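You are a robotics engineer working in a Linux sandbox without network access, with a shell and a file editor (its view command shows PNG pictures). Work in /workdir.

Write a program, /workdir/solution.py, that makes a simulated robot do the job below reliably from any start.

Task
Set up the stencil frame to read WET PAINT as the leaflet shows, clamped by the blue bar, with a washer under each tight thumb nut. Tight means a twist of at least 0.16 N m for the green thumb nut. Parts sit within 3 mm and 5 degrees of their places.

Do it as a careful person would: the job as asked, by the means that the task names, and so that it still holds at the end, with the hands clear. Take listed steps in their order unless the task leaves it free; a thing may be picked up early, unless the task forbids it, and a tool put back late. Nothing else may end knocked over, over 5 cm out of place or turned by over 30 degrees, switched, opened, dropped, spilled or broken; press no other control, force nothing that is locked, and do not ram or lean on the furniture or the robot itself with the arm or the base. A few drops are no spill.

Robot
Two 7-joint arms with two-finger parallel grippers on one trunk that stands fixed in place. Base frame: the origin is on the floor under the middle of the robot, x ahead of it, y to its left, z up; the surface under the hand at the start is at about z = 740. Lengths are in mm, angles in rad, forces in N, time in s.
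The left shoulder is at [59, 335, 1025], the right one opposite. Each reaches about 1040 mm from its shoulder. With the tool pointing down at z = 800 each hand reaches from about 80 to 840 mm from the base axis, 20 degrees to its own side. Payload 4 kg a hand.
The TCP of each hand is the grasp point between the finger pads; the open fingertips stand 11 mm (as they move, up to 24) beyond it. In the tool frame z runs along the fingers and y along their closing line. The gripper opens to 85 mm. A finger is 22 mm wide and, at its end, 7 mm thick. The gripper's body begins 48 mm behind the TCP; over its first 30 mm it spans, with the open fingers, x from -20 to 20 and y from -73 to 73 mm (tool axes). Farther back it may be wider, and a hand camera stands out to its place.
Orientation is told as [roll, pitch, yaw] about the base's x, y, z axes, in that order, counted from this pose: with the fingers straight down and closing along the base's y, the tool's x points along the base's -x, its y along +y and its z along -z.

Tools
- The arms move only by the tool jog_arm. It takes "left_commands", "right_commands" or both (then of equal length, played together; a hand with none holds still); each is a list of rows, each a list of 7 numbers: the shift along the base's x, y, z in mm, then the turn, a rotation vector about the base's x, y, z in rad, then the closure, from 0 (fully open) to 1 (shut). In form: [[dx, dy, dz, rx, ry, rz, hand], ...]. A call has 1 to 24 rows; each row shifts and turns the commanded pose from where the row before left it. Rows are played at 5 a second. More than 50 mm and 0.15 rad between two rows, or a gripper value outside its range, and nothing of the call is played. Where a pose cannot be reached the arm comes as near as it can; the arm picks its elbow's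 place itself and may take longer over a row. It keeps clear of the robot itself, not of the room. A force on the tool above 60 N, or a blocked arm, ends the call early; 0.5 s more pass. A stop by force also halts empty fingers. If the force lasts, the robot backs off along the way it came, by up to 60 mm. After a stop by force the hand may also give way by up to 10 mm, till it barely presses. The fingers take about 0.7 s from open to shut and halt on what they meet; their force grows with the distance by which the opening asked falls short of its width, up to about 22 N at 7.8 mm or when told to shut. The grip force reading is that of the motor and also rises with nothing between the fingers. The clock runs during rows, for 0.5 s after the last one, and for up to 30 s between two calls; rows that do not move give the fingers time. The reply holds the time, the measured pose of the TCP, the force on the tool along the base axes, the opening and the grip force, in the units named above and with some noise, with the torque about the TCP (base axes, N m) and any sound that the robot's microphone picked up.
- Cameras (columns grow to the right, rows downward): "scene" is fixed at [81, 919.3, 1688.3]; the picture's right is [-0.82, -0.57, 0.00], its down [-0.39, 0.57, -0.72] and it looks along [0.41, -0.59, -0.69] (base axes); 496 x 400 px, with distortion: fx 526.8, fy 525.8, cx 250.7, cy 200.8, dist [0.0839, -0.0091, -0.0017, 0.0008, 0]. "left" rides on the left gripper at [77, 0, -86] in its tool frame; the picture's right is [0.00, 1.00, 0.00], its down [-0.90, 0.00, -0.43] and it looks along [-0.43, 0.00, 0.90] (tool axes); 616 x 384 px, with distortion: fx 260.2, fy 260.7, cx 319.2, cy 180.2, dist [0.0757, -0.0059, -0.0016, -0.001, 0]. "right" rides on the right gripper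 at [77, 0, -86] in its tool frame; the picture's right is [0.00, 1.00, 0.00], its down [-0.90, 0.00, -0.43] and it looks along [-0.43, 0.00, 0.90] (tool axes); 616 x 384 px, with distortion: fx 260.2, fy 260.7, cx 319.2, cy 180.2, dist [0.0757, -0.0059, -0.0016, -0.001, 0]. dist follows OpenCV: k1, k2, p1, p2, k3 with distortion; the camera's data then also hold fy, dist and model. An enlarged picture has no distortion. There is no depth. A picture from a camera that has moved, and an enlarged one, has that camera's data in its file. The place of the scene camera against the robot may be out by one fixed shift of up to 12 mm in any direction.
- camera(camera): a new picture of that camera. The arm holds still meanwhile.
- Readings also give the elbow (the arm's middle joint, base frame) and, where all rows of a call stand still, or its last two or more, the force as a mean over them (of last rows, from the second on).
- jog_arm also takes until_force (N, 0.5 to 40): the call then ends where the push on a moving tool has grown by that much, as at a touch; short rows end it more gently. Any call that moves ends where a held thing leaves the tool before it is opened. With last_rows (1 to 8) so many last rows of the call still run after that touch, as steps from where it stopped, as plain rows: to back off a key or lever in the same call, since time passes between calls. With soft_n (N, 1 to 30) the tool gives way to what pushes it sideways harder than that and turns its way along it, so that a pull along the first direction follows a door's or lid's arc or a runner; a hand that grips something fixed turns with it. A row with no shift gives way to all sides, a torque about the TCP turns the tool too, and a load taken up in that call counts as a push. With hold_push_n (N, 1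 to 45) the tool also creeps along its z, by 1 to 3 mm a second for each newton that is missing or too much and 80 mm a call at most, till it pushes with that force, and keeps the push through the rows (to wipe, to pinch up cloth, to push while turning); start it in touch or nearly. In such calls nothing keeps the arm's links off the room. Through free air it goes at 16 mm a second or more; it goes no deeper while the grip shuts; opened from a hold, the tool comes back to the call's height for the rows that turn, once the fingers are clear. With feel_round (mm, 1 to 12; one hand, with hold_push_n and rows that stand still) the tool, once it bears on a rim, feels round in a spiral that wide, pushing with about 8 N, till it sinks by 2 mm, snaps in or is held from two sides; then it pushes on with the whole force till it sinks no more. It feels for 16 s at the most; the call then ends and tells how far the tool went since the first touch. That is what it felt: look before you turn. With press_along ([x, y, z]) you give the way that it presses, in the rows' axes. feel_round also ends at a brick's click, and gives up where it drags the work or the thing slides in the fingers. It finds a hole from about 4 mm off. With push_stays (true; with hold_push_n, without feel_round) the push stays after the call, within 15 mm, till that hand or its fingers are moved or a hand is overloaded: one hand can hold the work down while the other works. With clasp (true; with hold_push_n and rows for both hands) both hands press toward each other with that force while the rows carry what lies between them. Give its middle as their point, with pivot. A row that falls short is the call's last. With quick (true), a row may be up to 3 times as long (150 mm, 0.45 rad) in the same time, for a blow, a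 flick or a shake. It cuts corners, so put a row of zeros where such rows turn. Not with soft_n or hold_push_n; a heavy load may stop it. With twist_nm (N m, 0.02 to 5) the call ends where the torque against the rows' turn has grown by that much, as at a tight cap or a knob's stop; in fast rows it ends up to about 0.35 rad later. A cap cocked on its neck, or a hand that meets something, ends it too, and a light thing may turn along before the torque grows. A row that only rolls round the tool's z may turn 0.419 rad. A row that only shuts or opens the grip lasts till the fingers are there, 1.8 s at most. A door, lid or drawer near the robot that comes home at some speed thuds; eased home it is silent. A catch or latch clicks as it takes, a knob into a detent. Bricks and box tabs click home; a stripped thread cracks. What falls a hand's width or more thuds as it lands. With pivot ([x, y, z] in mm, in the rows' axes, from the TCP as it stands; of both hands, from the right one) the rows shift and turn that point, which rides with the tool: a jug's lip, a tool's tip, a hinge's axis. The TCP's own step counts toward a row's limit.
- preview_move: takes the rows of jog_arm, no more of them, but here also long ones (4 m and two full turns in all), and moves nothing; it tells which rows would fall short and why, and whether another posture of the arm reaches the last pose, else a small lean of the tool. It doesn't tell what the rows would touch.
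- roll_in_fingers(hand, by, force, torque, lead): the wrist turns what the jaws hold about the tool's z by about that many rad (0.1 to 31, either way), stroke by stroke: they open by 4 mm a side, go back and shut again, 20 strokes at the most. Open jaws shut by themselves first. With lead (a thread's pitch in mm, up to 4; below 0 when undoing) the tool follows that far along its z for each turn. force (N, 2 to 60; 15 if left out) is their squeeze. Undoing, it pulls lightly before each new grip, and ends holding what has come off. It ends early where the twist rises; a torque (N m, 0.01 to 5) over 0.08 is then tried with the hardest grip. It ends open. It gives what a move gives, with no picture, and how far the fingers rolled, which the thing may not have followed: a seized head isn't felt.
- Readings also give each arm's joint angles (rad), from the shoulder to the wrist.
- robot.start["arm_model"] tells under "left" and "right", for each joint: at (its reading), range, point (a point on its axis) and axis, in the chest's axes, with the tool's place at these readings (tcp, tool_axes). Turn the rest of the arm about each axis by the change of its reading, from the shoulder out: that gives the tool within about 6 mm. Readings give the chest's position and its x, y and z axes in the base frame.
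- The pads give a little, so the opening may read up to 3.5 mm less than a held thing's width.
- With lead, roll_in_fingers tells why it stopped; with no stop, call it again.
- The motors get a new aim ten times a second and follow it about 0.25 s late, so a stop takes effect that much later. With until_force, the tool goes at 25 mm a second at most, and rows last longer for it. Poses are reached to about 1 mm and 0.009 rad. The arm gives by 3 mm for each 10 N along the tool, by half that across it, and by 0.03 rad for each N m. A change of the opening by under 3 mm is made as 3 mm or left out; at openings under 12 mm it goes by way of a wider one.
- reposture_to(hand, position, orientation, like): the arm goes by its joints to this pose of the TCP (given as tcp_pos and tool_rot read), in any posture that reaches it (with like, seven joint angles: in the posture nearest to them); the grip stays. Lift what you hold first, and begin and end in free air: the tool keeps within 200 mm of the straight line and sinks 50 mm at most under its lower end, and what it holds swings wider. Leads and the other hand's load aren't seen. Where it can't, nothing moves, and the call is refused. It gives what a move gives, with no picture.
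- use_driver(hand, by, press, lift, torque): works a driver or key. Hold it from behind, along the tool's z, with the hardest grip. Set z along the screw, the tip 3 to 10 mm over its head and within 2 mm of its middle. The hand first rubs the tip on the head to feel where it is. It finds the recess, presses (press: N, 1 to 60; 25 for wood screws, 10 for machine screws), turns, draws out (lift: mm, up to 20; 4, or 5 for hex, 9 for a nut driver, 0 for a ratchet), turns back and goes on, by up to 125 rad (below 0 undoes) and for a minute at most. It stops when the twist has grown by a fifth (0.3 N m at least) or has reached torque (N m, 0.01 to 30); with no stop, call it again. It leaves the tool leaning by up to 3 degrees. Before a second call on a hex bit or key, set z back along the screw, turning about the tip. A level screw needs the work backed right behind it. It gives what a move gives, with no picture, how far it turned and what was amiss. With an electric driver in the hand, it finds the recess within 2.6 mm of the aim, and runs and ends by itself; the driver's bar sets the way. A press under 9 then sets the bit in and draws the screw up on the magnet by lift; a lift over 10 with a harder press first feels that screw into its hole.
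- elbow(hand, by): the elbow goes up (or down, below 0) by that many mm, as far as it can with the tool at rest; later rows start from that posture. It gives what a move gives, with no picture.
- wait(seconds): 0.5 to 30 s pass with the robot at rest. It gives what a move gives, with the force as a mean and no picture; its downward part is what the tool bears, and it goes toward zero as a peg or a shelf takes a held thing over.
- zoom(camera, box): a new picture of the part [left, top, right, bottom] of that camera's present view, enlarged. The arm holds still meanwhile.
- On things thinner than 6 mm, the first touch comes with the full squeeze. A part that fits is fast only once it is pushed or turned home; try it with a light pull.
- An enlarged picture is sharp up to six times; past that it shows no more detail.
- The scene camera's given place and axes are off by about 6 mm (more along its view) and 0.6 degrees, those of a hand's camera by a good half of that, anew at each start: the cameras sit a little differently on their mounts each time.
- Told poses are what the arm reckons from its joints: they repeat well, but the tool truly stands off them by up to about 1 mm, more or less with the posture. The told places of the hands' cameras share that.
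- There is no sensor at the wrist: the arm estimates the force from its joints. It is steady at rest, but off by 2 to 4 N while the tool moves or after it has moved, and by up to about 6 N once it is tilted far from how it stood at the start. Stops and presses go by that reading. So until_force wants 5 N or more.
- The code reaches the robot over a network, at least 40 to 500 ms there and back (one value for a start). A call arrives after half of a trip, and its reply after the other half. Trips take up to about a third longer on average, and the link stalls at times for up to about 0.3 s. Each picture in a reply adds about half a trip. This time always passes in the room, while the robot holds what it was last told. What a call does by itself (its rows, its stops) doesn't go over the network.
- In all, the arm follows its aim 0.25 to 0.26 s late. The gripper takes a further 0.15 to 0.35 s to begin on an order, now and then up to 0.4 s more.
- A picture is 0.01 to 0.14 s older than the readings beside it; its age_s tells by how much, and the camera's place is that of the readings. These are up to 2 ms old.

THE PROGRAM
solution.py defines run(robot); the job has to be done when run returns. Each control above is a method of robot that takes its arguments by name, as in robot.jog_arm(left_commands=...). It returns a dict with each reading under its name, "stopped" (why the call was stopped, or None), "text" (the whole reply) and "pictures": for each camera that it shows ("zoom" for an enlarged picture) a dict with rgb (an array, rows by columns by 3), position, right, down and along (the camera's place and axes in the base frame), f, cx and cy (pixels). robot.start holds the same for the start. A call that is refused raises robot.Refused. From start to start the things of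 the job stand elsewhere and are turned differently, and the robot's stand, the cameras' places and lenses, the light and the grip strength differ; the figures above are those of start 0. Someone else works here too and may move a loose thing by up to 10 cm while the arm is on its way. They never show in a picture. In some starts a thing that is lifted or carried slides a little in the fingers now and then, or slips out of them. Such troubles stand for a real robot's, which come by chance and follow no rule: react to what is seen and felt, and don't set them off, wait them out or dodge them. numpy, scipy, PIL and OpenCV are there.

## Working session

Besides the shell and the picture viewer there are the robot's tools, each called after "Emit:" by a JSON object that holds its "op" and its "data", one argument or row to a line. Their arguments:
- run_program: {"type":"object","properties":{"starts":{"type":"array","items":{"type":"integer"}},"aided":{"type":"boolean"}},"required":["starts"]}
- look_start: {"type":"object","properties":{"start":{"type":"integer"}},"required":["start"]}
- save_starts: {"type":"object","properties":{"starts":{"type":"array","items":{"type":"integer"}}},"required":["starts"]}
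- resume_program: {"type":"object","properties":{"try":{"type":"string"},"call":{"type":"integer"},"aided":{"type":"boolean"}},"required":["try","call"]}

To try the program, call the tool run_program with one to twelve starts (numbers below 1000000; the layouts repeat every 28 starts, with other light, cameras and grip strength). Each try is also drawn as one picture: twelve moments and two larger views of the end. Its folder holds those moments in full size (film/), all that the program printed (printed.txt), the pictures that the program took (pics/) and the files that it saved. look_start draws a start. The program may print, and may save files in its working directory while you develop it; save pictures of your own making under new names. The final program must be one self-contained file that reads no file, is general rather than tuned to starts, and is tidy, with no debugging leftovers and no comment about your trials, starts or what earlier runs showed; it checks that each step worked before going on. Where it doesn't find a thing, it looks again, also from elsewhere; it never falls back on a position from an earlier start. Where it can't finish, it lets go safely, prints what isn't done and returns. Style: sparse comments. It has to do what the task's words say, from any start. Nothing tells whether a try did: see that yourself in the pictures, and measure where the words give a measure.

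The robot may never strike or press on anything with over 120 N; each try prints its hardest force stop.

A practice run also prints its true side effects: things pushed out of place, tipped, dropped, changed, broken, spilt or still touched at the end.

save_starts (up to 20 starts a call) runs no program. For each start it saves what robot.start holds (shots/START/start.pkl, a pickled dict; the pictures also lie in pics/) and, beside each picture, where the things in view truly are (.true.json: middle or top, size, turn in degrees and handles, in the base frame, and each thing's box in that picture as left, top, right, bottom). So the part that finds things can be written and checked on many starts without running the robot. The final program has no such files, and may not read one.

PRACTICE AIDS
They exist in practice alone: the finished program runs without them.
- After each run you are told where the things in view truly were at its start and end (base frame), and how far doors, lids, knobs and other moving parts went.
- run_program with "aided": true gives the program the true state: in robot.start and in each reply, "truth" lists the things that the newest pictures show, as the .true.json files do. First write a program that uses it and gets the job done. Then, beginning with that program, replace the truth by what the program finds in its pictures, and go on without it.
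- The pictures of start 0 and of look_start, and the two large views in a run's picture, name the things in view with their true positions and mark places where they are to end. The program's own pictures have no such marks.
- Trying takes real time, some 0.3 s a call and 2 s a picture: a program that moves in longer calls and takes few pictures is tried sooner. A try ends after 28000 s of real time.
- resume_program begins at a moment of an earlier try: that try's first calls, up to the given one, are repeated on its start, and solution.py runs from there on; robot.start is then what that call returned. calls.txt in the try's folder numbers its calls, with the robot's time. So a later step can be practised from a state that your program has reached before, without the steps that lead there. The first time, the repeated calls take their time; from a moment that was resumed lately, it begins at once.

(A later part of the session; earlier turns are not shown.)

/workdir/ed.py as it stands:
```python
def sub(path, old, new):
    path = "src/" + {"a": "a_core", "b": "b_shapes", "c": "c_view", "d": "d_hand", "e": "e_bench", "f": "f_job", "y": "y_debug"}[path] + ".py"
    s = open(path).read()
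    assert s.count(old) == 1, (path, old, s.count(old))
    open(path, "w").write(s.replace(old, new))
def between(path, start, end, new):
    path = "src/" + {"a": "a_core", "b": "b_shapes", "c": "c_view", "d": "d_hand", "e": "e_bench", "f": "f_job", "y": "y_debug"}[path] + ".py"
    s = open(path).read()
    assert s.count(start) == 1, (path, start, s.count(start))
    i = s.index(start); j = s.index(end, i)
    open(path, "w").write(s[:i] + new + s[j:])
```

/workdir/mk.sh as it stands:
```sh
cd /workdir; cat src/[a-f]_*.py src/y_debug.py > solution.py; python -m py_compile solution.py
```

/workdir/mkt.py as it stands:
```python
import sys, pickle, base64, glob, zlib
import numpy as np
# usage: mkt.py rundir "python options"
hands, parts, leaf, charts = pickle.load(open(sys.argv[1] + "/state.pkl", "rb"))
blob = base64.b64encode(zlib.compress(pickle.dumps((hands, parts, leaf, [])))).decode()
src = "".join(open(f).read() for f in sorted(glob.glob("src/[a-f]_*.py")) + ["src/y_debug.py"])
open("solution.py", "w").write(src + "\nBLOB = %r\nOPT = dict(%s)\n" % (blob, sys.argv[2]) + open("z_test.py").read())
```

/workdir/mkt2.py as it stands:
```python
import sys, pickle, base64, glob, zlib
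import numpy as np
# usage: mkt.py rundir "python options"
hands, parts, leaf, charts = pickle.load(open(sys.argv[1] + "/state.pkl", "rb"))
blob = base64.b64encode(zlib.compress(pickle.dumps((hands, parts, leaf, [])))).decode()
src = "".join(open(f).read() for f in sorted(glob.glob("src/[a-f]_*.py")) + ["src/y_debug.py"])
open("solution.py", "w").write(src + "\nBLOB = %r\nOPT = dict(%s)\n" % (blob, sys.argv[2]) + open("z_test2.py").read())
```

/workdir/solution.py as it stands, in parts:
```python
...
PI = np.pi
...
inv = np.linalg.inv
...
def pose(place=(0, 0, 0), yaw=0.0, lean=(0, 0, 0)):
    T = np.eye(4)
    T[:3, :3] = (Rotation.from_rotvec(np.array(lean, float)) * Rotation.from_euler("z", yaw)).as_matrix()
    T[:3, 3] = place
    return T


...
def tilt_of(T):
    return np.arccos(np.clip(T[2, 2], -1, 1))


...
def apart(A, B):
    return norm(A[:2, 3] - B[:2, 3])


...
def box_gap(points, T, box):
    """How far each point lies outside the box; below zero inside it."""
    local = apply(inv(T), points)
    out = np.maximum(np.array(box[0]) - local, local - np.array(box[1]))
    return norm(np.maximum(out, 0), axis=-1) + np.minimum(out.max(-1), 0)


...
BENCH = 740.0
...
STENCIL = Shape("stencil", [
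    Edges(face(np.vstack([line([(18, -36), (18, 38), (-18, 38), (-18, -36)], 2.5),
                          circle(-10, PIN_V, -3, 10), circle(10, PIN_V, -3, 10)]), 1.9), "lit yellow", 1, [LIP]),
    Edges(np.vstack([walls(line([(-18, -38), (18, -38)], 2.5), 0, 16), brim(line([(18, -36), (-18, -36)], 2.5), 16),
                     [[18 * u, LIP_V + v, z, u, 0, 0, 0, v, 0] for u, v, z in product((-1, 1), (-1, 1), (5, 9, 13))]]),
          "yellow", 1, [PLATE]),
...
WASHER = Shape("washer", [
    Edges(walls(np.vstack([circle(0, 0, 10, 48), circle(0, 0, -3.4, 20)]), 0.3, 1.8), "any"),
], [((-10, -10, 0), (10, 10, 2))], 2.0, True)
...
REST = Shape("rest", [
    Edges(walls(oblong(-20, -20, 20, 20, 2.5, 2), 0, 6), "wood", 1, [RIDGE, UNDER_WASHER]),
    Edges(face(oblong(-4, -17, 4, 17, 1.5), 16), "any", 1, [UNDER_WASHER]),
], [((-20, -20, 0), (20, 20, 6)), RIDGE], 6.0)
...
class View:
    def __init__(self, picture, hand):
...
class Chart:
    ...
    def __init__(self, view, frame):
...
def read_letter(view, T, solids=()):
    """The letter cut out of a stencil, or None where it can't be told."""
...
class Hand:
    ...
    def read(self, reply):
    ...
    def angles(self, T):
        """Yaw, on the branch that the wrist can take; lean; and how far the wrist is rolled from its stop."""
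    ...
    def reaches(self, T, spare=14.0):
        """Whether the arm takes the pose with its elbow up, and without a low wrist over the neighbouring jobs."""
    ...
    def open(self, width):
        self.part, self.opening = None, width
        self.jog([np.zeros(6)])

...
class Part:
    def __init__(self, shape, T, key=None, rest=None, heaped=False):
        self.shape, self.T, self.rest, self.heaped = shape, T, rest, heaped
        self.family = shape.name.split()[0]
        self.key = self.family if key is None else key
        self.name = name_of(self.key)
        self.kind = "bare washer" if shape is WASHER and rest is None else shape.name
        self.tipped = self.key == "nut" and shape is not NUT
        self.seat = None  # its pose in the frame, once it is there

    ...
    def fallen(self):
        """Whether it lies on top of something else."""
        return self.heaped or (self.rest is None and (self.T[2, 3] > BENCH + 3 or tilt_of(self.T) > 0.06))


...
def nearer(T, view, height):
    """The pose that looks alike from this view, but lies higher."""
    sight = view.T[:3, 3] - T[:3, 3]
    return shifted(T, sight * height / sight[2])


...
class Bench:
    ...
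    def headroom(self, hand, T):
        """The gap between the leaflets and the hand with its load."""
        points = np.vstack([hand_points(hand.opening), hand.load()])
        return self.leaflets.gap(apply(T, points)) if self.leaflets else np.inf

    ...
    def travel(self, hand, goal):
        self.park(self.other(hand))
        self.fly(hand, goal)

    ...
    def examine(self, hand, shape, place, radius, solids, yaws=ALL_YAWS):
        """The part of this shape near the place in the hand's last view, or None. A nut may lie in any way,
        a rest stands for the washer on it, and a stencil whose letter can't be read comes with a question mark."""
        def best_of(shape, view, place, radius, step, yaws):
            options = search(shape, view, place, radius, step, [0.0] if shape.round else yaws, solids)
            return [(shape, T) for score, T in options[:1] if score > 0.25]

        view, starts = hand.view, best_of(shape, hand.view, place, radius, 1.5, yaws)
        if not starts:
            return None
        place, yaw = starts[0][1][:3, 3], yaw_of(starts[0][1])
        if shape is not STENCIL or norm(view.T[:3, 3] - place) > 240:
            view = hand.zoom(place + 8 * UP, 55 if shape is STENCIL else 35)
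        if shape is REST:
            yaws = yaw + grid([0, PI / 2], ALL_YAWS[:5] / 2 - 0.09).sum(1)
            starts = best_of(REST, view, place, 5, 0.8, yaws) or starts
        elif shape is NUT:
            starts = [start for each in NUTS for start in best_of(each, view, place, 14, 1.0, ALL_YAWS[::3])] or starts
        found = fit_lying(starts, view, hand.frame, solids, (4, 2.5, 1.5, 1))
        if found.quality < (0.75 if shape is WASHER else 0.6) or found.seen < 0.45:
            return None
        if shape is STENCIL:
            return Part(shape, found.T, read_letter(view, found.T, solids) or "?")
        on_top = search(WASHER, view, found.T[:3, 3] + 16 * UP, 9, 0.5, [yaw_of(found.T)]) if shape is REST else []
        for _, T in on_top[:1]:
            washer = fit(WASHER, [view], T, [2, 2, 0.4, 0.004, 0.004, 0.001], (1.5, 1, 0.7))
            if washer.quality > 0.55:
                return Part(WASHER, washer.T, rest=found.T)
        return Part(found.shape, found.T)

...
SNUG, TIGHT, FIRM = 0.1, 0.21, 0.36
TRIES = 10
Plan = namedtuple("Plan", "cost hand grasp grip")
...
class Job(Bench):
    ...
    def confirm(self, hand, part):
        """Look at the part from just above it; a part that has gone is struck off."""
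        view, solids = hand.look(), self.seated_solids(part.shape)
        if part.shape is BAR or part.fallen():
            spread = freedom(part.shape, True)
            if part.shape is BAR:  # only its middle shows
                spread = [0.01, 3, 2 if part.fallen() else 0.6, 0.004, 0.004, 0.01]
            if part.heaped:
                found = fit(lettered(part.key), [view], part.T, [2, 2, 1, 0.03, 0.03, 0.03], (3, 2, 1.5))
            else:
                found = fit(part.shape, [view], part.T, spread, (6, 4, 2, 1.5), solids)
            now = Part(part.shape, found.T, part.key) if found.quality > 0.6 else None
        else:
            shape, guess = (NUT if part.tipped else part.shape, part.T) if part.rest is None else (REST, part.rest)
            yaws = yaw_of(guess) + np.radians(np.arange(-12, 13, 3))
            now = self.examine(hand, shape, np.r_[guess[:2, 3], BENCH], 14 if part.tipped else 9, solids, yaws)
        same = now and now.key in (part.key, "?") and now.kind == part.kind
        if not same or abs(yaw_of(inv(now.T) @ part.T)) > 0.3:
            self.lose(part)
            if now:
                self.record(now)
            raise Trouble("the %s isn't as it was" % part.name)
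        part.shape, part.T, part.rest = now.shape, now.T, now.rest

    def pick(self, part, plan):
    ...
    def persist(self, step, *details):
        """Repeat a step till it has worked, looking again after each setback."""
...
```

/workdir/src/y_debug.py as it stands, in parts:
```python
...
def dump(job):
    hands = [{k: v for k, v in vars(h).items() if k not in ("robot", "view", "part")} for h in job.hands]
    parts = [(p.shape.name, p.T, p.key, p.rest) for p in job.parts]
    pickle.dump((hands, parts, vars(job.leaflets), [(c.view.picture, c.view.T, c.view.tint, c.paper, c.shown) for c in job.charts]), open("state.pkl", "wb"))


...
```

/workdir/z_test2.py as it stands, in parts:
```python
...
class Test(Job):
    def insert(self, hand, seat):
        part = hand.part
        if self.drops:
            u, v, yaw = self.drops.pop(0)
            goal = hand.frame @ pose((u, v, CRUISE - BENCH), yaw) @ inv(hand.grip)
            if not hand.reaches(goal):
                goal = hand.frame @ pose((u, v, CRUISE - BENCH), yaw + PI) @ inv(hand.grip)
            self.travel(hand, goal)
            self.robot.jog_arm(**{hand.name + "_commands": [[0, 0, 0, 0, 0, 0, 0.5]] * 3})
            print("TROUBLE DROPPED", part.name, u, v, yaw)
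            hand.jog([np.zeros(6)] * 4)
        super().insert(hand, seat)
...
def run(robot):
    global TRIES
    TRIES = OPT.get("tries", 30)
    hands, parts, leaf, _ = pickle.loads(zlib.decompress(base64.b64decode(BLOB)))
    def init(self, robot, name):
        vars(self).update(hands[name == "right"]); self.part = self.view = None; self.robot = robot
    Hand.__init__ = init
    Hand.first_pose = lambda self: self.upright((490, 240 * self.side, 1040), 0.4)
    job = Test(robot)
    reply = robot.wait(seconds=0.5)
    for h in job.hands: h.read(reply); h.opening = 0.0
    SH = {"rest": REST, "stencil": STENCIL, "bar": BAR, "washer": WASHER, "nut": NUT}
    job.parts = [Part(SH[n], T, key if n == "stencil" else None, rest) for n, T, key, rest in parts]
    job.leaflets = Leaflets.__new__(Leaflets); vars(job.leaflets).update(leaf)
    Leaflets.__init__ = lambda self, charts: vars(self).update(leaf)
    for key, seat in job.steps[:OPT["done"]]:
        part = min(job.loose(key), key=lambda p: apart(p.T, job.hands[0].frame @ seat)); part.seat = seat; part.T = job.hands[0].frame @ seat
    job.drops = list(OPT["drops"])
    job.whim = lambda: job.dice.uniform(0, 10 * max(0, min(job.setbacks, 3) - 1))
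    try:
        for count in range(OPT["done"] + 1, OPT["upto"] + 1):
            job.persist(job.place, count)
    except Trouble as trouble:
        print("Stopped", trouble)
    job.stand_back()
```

View /tmp/a.jpg

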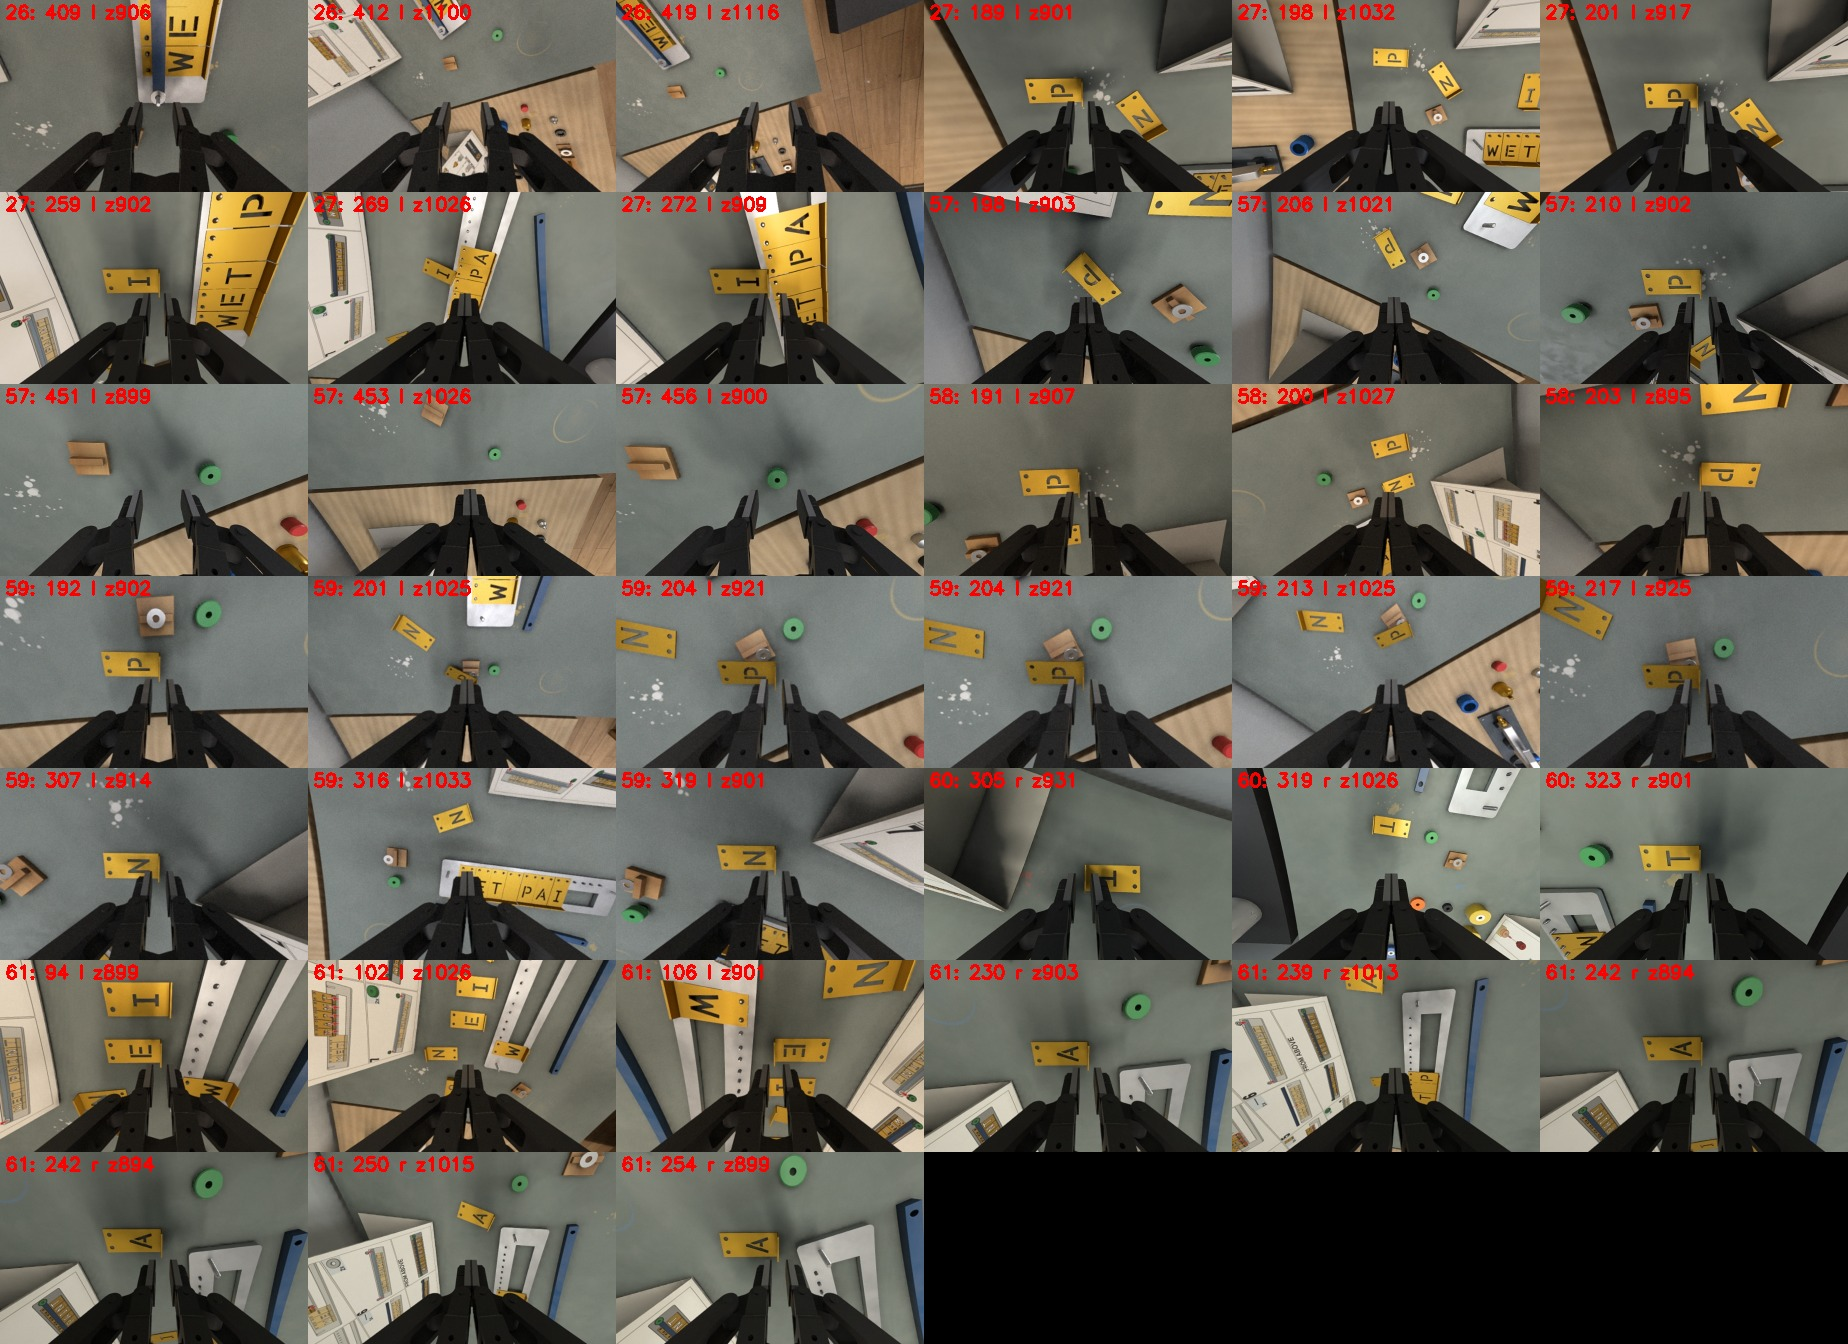

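```bash
cd /workdir && cp -r src src_bak9 && cat > e6.py <<'EOF'
from ed import *
sub("e", '''    def __init__(self, shape, T, key=None, rest=None, heaped=False):
        self.shape, self.T, self.rest, self.heaped = shape, T, rest, heaped
''', '''    def __init__(self, shape, T, key=None, rest=None, floor=BENCH, heaped=False):
        self.shape, self.T, self.rest, self.floor, self.heaped = shape, T, rest, floor, heaped
''')
sub("e", '''(self.T[2, 3] > BENCH + 3 or tilt_of(self.T) > 0.06))''', '''(self.T[2, 3] > self.floor + 3 or tilt_of(self.T) > 0.06))''')
sub("e", '''        if shape is STENCIL:
            return Part(shape, found.T, read_letter(view, found.T, solids) or "?")
''', '''        if shape is STENCIL:
            return Part(shape, found.T, read_letter(view, found.T, solids) or "?")
        if shape is WASHER:  # one that was knocked off its ridge may lie on the foot of the rest
            T = pose(nearer(found.T, view, BENCH + REST.level - found.T[2, 3])[:3, 3])
            if any(part.shape is REST and box_gap(T[:3, 3], part.T, REST.boxes[0]) < 1 for part in self.parts):
                return Part(shape, T, floor=T[2, 3])
''')
sub("f", '''        part.shape, part.T, part.rest = now.shape, now.T, now.rest
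''', '''        part.shape, part.T, part.rest, part.floor = now.shape, now.T, now.rest, now.floor
''')
sub("f", "TRIES = 10", "TRIES = 15")
EOF
python e6.py && sh mk.sh && cat >> solution.py <<'EOF'
def run(robot):
    job = Job(robot)
    for hand in job.hands: job.persist(job.prepare, hand)
    dump(job)
EOF
```

```text
(no output)
```

Emit:
{"op": "run_program", "data": {
  "starts": [59],
  "aided": true
}}

```text
start 59: the program ran to its end; ended at 92 s after 53 calls; force stops 0; side effects: none; picture: runs/060_start59/film.png
truly, at the start (base frame, mm): stencil frame middle [613.0, 160.0, 761.0], turned -90.0 degrees; letter stencil middle [739.0, 23.0, 748.0], turned -90.0 degrees; letter stencil middle [730.0, 292.0, 748.0], turned -84.0 degrees; letter stencil middle [598.0, -190.0, 748.0], turned 37.0 degrees; blank stencil middle [729.0, 163.0, 748.0], turned -106.0 degrees; letter stencil middle [685.0, 523.0, 748.0], turned -95.0 degrees; letter stencil middle [748.0, -66.0, 748.0], turned -93.0 degrees; letter stencil middle [741.0, 230.0, 748.0], turned -87.0 degrees; letter stencil middle [769.0, 387.0, 748.0], turned 51.0 degrees; letter stencil middle [719.0, 90.0, 748.0], turned -105.0 degrees; blue clamp bar middle [508.0, 174.0, 746.0], turned -98.0 degrees; steel washer middle [649.0, 465.0, 757.0], turned 90.0 degrees; steel washer middle [725.0, -132.0, 757.0], turned 99.0 degrees; green thumb nut middle [593.0, 465.0, 748.0], turned -179.0 degrees; green thumb nut middle [639.0, -114.0, 748.0], turned 4.0 degrees; orange end disc middle [570.0, -290.0, 745.0], turned 90.0 degrees
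truly, at the end (base frame, mm): stencil frame middle [613.0, 160.0, 761.0], turned -90.0 degrees; letter stencil middle [739.0, 23.0, 748.0], turned -90.0 degrees; letter stencil middle [730.0, 292.0, 748.0], turned -84.0 degrees; letter stencil middle [598.0, -190.0, 748.0], turned 37.0 degrees; blank stencil middle [729.0, 163.0, 748.0], turned -106.0 degrees; letter stencil middle [685.0, 523.0, 748.0], turned -95.0 degrees; letter stencil middle [748.0, -66.0, 748.0], turned -93.0 degrees; letter stencil middle [741.0, 230.0, 748.0], turned -87.0 degrees; letter stencil middle [769.0, 387.0, 748.0], turned 51.0 degrees; letter stencil middle [719.0, 90.0, 748.0], turned -105.0 degrees; blue clamp bar middle [508.0, 174.0, 746.0], turned -98.0 degrees; steel washer middle [649.0, 465.0, 757.0], turned 90.0 degrees; steel washer middle [725.0, -132.0, 757.0], turned 99.0 degrees; green thumb nut middle [593.0, 465.0, 748.0], turned -179.0 degrees; green thumb nut middle [639.0, -114.0, 748.0], turned 4.0 degrees; orange end disc middle [570.0, -290.0, 745.0], turned 90.0 degrees
```

```bash
cd /workdir && python - <<'EOF'
s = open("z_test2.py").read()
i, j = s.index("            u, v, yaw = self.drops.pop(0)"), s.index("            self.travel(hand, goal)")
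s = s[:i] + '''            u, v = yaw = self.drops.pop(0)
            if part.rest is not None: self.parts.append(Part(REST, part.rest)); part.rest = None
            rest = min([p.T for p in self.parts if p.shape is REST] + self.rests, key=lambda T: apart(T, part.T))
            goals = [rest @ pose((u, v, 25), k * PI / 6) @ inv(hand.grip) for k in range(12)]
            goal = min(goals, key=lambda T: 100 * (not hand.reaches(T, 30)) + 100 * (self.headroom(hand, T) < 10) + abs(hand.angles(T)[2] - hand.roll))
''' + s[j:]
s = s.replace("    job.drops = list", "    job.rests = [p.rest for p in job.parts if p.rest is not None]\n    job.drops = list")
s = s.replace("    job.whim = lambda: job.dice.uniform(0, 10 * max(0, min(job.setbacks, 3) - 1))\n", "    if OPT.get('calm', 1): job.whim = lambda: job.dice.uniform(0, 10 * max(0, min(job.setbacks, 3) - 1))\n")
open("z_test4.py", "w").write(s)
open("mkt4.py", "w").write(open("mkt2.py").read().replace("z_test2", "z_test4"))
EOF
python mkt4.py runs/060_start59 "done=10, upto=12, drops=[(17,0),(-16,8),(19,-12),(24,0)], tries=22" && python -m py_compile solution.py; sed -n 432,445p runs/059_start59/calls.txt
```

```text
432 619.8 s jog_arm
433 620.2 s camera
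434 620.8 s zoom
435 622.7 s jog_arm
436 623.1 s camera
437 623.7 s zoom
438 625.4 s jog_arm
439 625.8 s camera
440 626.4 s zoom
441 627.7 s jog_arm
442 628.8 s jog_arm
443 629.1 s camera
444 629.7 s zoom
445 631.6 s jog_arm
```

Emit:
{"op": "resume_program", "data": {
  "try": "runs/059_start59",
  "call": 438
}}

```text
start 59: the program ran to its end; ended at 900 s after 138 calls; force stops 0; side effects: none; picture: runs/061_start59/film.png
truly, at the start (base frame, mm): stencil frame middle [613.0, 160.0, 761.0], turned -90.0 degrees; letter stencil middle [739.0, 23.0, 748.0], turned -90.0 degrees; letter stencil middle [730.0, 292.0, 748.0], turned -84.0 degrees; letter stencil middle [598.0, -190.0, 748.0], turned 37.0 degrees; blank stencil middle [729.0, 163.0, 748.0], turned -106.0 degrees; letter stencil middle [685.0, 523.0, 748.0], turned -95.0 degrees; letter stencil middle [748.0, -66.0, 748.0], turned -93.0 degrees; letter stencil middle [741.0, 230.0, 748.0], turned -87.0 degrees; letter stencil middle [769.0, 387.0, 748.0], turned 51.0 degrees; letter stencil middle [719.0, 90.0, 748.0], turned -105.0 degrees; blue clamp bar middle [508.0, 174.0, 746.0], turned -98.0 degrees; steel washer middle [649.0, 465.0, 757.0], turned 90.0 degrees; steel washer middle [725.0, -132.0, 757.0], turned 99.0 degrees; green thumb nut middle [593.0, 465.0, 748.0], turned -179.0 degrees; green thumb nut middle [639.0, -114.0, 748.0], turned 4.0 degrees; orange end disc middle [570.0, -290.0, 745.0], turned 90.0 degrees
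truly, at the end (base frame, mm): stencil frame middle [613.0, 160.0, 761.0], turned -90.0 degrees; letter stencil middle [613.0, 308.0, 759.0], turned -90.0 degrees; letter stencil middle [613.0, 271.0, 759.0], turned -91.0 degrees; letter stencil middle [613.0, 12.0, 759.0], turned -91.0 degrees; blank stencil middle [612.0, 197.0, 759.0], turned -90.0 degrees; letter stencil middle [613.0, 160.0, 759.0], turned -91.0 degrees; letter stencil middle [613.0, 123.0, 759.0], turned -90.0 degrees; letter stencil middle [613.0, 86.0, 759.0], turned -90.0 degrees; letter stencil middle [613.0, 49.0, 759.0], turned -91.0 degrees; letter stencil middle [614.0, 234.0, 759.0], turned -90.0 degrees; blue clamp bar middle [631.0, 160.0, 759.0], turned 90.0 degrees; steel washer middle [643.0, 489.0, 749.0], turned 78.0 degrees; steel washer middle [613.0, 334.0, 753.0], turned 158.0 degrees; green thumb nut middle [593.0, 465.0, 748.0], turned -179.0 degrees; green thumb nut middle [639.0, -114.0, 748.0], turned 4.0 degrees; orange end disc middle [570.0, -290.0, 745.0], turned 90.0 degrees
TROUBLE Trouble the washer isn't as it was
TROUBLE Trouble the fingers missed the washer
TROUBLE Trouble the left arm can't reach the pose
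TROUBLE Trouble the left arm can't reach the pose
TROUBLE Trouble the washer isn't as it was
TROUBLE Trouble the left arm can't reach the pose
TROUBLE Trouble the washer isn't as it was
TROUBLE Trouble the left arm can't reach the pose
TROUBLE Trouble the left arm can't reach the pose
TROUBLE Trouble the left arm can't reach the pose
TROUBLE Trouble the washer isn't as it was
TROUBLE Trouble the left arm can't reach the pose
TROUBLE Trouble the washer isn't as it was
TROUBLE Trouble the left arm can't reach the pose
TROUBLE Trouble the left arm can't reach the pose
TROUBLE Trouble the left arm can't reach the pose
TROUBLE Trouble the fingers missed the washer
TROUBLE Trouble the left arm can't reach the pose
TROUBLE Trouble the fingers missed the washer
TROUBLE Trouble the left arm can't reach the pose
TROUBLE Trouble the fingers missed the washer
TROUBLE Trouble the left arm can't reach the pose
Stopped the left arm can't reach the pose
```

```bash
cd /workdir; cut -c1-230 runs/061_start59/log.txt | head -80
```

```text
PLAN washer (649.4 464.8 755.9 | 0.08 0.04 89.83) (3, 'left', '(0.0 0.0 20.6 | 0.00 0.00 90.00)')
  #1 examine l rest q0.84 s0.96 (648.4 473.0 740.8 | 0.40 0.40 89.15)
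RECORD rest 'rest' (-313.4 35.3 0.8 | -0.40 0.40 179.13)
TROUBLE Trouble the washer isn't as it was
  #2 examine l rest q0.22 s1.00 (514.7 702.5 740.1 | 0.09 -0.00 131.37)
  #3 examine l rest q0.86 s1.00 (647.6 473.1 740.1 | -0.09 -0.35 -90.58)
RECORD rest 'rest' (-313.5 34.5 0.1 | 0.35 -0.09 -0.60)
  #4 examine l washer q1.00 s1.00 (640.2 489.7 740.0 | -0.06 -0.06 0.00)
RECORD bare washer 'washer' (-329.3 28.6 6.0 | 0.00 0.00 89.98)
PLAN washer (725.9 -132.0 756.1 | -0.02 0.07 -80.86) (41, 'left', '(-0.0 -9.4 18.2 | 28.65 -0.00 90.00)')
  #5 examine l rest q0.86 s1.00 (725.3 -133.1 740.3 | -0.08 0.08 -80.81)
  pick (0.0 -0.3 -0.7 | -0.11 0.00 0.03) 8.1
TROUBLE Trouble the fingers missed the washer
  #6 examine l stencil q0.24 s1.00 (735.9 -305.6 740.2 | -0.22 -0.17 -146.25)
  #7 examine l rest q0.89 s1.00 (728.9 -143.6 739.9 | -0.06 -0.95 100.00)
RECORD rest 'rest' (303.2 115.6 -0.1 | 0.95 -0.06 -170.02)
  #8 examine l washer q0.84 s1.00 (721.7 -273.8 784.4 | 1.94 1.07 0.00)
RECORD bare washer 'washer' (433.4 108.4 44.4 | -1.07 1.94 89.98)
PLAN washer (721.7 -273.8 784.4 | 1.94 1.07 0.00) (28, 'left', '(-6.2 10.7 23.1 | -49.62 -28.65 120.00)')
TROUBLE Trouble the left arm can't reach the pose
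PLAN washer (721.7 -273.8 784.4 | 1.94 1.07 0.00) (36, 'left', '(-11.9 3.2 23.1 | -14.83 -55.34 165.00)')
TROUBLE Trouble the left arm can't reach the pose
PLAN washer (721.7 -273.8 784.4 | 1.94 1.07 0.00) (42, 'left', '(-3.2 11.9 23.1 | -55.34 -14.83 105.00)')
   steep left (718.4 -263.6 853.4 | -53.08 -14.01 105.35) ([0.382, 1.309, -0.522, 0.712, -0.442, 0.565, 1.248], [439.0, 185.0, 1137.1])
  #9 confirm l washer q0.35 s1.00 (721.2 -271.2 790.7 | 30.97 29.07 0.21)
TROUBLE Trouble the washer isn't as it was
   steep left (645.3 -183.8 902.3 | -23.26 -24.93 66.13) ([0.689, 0.874, -0.04, 1.148, 0.012, 0.525, 1.272], [312.0, 128.9, 1295.2])
  #10 examine l rest q0.19 s0.74 (571.1 -291.1 740.4 | 0.04 0.08 61.63)
  #11 examine l washer q0.81 s1.00 (721.5 -284.0 783.9 | 1.21 2.16 0.00)
RECORD bare washer 'washer' (443.6 108.2 43.9 | -2.16 1.21 89.98)
PLAN washer (721.5 -284.0 783.9 | 1.21 2.16 0.00) (45, 'left', '(-10.7 6.2 23.1 | -28.65 -49.62 150.00)')
TROUBLE Trouble the left arm can't reach the pose
PLAN washer (721.5 -284.0 783.9 | 1.21 2.16 0.00) (48, 'right', '(-6.2 10.7 23.1 | -49.62 -28.65 120.00)')
   steep right (716.8 -273.7 852.5 | -48.28 -26.76 120.47) ([0.887, 1.197, 0.892, 1.262, 0.206, 0.841, -1.651], [315.0, -29.8, 1174.1])
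  #12 confirm r washer q0.29 s1.00 (717.9 -283.5 795.8 | -3.00 2.91 0.09)
TROUBLE Trouble the washer isn't as it was
  #13 examine r rest q0.22 s1.00 (568.7 -289.9 740.2 | 0.05 0.04 154.72)
  #14 examine r rest q0.84 s1.00 (728.5 -143.3 740.1 | 0.47 0.22 99.77)
RECORD rest 'rest' (302.9 115.2 0.1 | -0.22 0.47 -170.25)
  #15 examine r washer q0.82 s1.00 (597.9 -371.8 779.5 | 1.34 -2.64 -0.00)
RECORD bare washer 'washer' (531.4 -15.5 39.5 | 2.64 1.34 89.98)
PLAN washer (597.9 -371.8 779.5 | 1.34 -2.64 -0.00) (34, 'left', '(-10.7 6.2 23.1 | -28.65 -49.62 150.00)')
TROUBLE Trouble the left arm can't reach the pose
PLAN washer (597.9 -371.8 779.5 | 1.34 -2.64 -0.00) (31, 'left', '(-3.2 11.9 23.1 | -55.34 -14.83 105.00)')
TROUBLE Trouble the left arm can't reach the pose
PLAN washer (597.9 -371.8 779.5 | 1.34 -2.64 -0.00) (43, 'left', '(0.0 12.4 23.1 | -57.30 0.00 90.00)')
TROUBLE Trouble the left arm can't reach the pose
PLAN washer (597.9 -371.8 779.5 | 1.34 -2.64 -0.00) (47, 'right', '(-6.2 10.7 23.1 | -49.62 -28.65 120.00)')
   steep right (590.9 -361.5 848.1 | -48.83 -30.78 118.41) ([1.11, 1.152, 1.082, 1.929, 0.209, 0.318, -1.775], [240.0, 11.9, 1191.0])
  #16 confirm r washer q0.19 s1.00 (595.1 -373.4 764.8 | -0.33 -5.80 -0.08)
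TROUBLE Trouble the washer isn't as it was
  #17 examine r rest q0.21 s1.00 (570.2 -289.6 740.5 | 0.08 -0.13 82.63)
  #18 examine r rest q0.21 s1.00 (570.2 -289.5 740.5 | 0.08 -0.13 82.34)
  #19 examine r washer q0.81 s1.00 (580.9 -380.4 775.1 | 9.73 -6.27 0.00)
RECORD bare washer 'washer' (540.0 -32.4 35.1 | 6.28 9.72 89.98)
PLAN washer (580.9 -380.4 775.1 | 9.73 -6.27 0.00) (41, 'left', '(-3.2 11.9 23.1 | -55.34 -14.83 105.00)')
TROUBLE Trouble the left arm can't reach the pose
PLAN washer (580.9 -380.4 775.1 | 9.73 -6.27 0.00) (41, 'left', '(0.0 12.4 23.1 | -57.30 0.00 90.00)')
   steep left (577.5 -372.0 845.1 | -47.60 -3.82 86.32) ([0.67, 1.244, -0.302, 0.716, -0.487, 0.637, 1.269], [376.0, 86.9, 1161.0])
  #20 confirm l washer q0.31 s1.00 (579.9 -380.8 774.7 | 7.61 -4.86 0.00)
TROUBLE Trouble the washer isn't as it was
   steep left (578.1 -371.0 865.4 | -33.99 -3.00 86.44) ([0.808, 1.422, -0.024, 0.04, -0.358, 1.216, 0.873], [351.1, 32.9, 1087.1])
   steep left (577.1 -370.9 866.9 | -33.99 -3.00 86.44) ([0.808, 1.407, -0.026, 0.073, -0.358, 1.201, 0.878], [350.9, 32.9, 1094.0])
   steep left (576.2 -370.2 866.6 | -33.33 -3.37 86.44) ([0.813, 1.419, -0.01, 0.04, -0.358, 1.223, 0.866], [350.1, 32.0, 1088.9])
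TROUBLE Trouble the left arm can't reach the pose
  #21 examine r rest q0.14 s0.79 (569.9 -290.9 740.1 | 0.00 -0.00 -93.90)
  #22 examine r washer q0.79 s1.00 (580.0 -370.4 776.2 | 3.80 0.91 0.00)
RECORD bare washer 'washer' (530.0 -33.4 36.2 | -0.91 3.80 89.98)
PLAN washer (580.0 -370.4 776.2 | 3.80 0.91 0.00) (39, 'left', '(0.0 12.4 23.1 | -57.30 0.00 90.00)')
TROUBLE Trouble the left arm can't reach the pose
PLAN washer (580.0 -370.4 776.2 | 3.80 0.91 0.00) (30, 'left', '(-10.7 6.2 23.1 | -28.65 -49.62 150.00)')
TROUBLE Trouble the left arm can't reach the pose
PLAN washer (580.0 -370.4 776.2 | 3.80 0.91 0.00) (30, 'left', '(-3.2 11.9 23.1 | -55.34 -14.83 105.00)')
   steep left (577.5 -360.0 844.7 | -51.30 -13.97 105.11) ([0.562, 1.194, -0.546, 1.037, -0.295, 0.208, 1.0], [392.9, 127.0, 1183.0])
  #23 confirm l washer q1.00 s1.00 (578.6 -369.8 782.7 | -1.06 1.16 0.05)
   steep left (575.8 -357.8 823.1 | -56.40 -14.16 105.95) ([0.454, 1.309, -0.764, 1.093, -0.25, 0.079, 1.141], [426.9, 159.0, 1138.1])
   steep left (575.9 -357.3 806.1 | -56.27 -14.34 105.62) ([0.45, 1.342, -0.778, 1.091, -0.23, 0.056, 1.157], [431.1, 158.1, 1125.1])
   steep left (575.7 -356.8 798.1 | -56.27 -14.34 105.62) ([0.449, 1.358, -0.787, 1.087, -0.222, 0.049, 1.166], [433.0, 159.0, 1118.1])
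   steep left (575.7 -356.8 798.2 | -56.27 -14.34 105.62) ([0.449, 1.358, -0.787, 1.087, -0.222, 0.049, 1.166], [433.0, 159.0, 1118.1])
  pick (-6.6 -0.2 3.4 | 0.11 0.04 0.25) 0.0
```

```bash
cd /workdir && python - <<'EOF'
import cv2, numpy as np
ims = [cv2.imread("runs/061_start59/n%03d.jpg" % k)[:384, :616] for k in (4, 5, 7, 8, 11, 15, 19, 23, 14)]
cv2.imwrite("/tmp/a.jpg", np.vstack([np.hstack(ims[i:i + 3]) for i in (0, 3, 6)]))
EOF
sed -n 80,140p runs/061_start59/log.txt | grep -v steep | cut -c1-200; sed -n 436,470p runs/061_start59/calls.txt | tr '\n' ';'
```

```text
  pick (-6.6 -0.2 3.4 | 0.11 0.04 0.25) 0.0
TROUBLE Trouble the fingers missed the washer
TROUBLE Trouble the left arm can't reach the pose
  #24 examine r rest q0.23 s0.98 (570.3 -290.9 740.6 | 0.02 0.01 -134.65)
  #25 examine r washer q0.81 s1.00 (579.9 -369.5 776.5 | 2.59 -0.13 -0.00)
RECORD bare washer 'washer' (529.1 -33.5 36.5 | 0.13 2.59 89.98)
PLAN washer (579.9 -369.5 776.5 | 2.59 -0.13 -0.00) (42, 'right', '(3.2 11.9 23.1 | -55.34 14.83 75.00)')
  #26 confirm r washer q1.00 s1.00 (582.3 -369.0 782.5 | -0.96 0.52 0.01)
  pick (-7.4 -0.5 4.5 | 0.04 0.09 0.10) 0.0
TROUBLE Trouble the fingers missed the washer
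  #27 examine r rest q0.18 s1.00 (570.4 -289.7 740.4 | 0.04 -0.07 67.16)
  #28 examine r washer q0.97 s1.00 (577.9 -381.1 781.3 | 23.93 -2.25 0.00)
RECORD bare washer 'washer' (540.7 -35.5 41.3 | 2.25 23.93 89.98)
PLAN washer (577.9 -381.1 781.3 | 23.93 -2.25 0.00) (39, 'left', '(-3.2 11.9 23.1 | -55.34 -14.83 105.00)')
TROUBLE Trouble the left arm can't reach the pose
PLAN washer (577.9 -381.1 781.3 | 23.93 -2.25 0.00) (34, 'left', '(-6.2 10.7 23.1 | -49.62 -28.65 120.00)')
  #29 confirm l washer q1.00 s0.79 (575.5 -379.8 785.0 | 15.65 -3.71 -0.46)
  pick (-5.9 2.2 5.3 | -0.21 0.11 -0.34) 0.0
TROUBLE Trouble the fingers missed the washer
TROUBLE Trouble the left arm can't reach the pose
Stopped the left arm can't reach the pose
436 623.1 s camera;437 623.7 s zoom;438 625.4 s jog_arm;439 626.8 s wait;440 628.2 s jog_arm;441 631.7 s jog_arm;442 632.1 s camera;443 632.7 s zoom;444 634.8 s jog_arm;445 635.2 s camera;446 635.9 s zoom;447 636.6 s zoom;448 637.5 s zoom;449 643.1 s jog_arm;450 643.5 s camera;451 644.1 s zoom;452 645.9 s jog_arm;453 647.7 s jog_arm;454 649.3 s jog_arm;455 651.0 s jog_arm;456 652.8 s jog_arm;457 655.3 s jog_arm;458 655.7 s camera;459 656.5 s zoom;460 657.3 s zoom;461 658.2 s zoom;462 660.7 s jog_arm;463 662.0 s jog_arm;464 663.3 s jog_arm;465 664.5 s jog_arm;466 665.8 s jog_arm;467 667.2 s jog_arm;468 670.6 s jog_arm;469 671.0 s camera;470 675.0 s jog_arm;
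```

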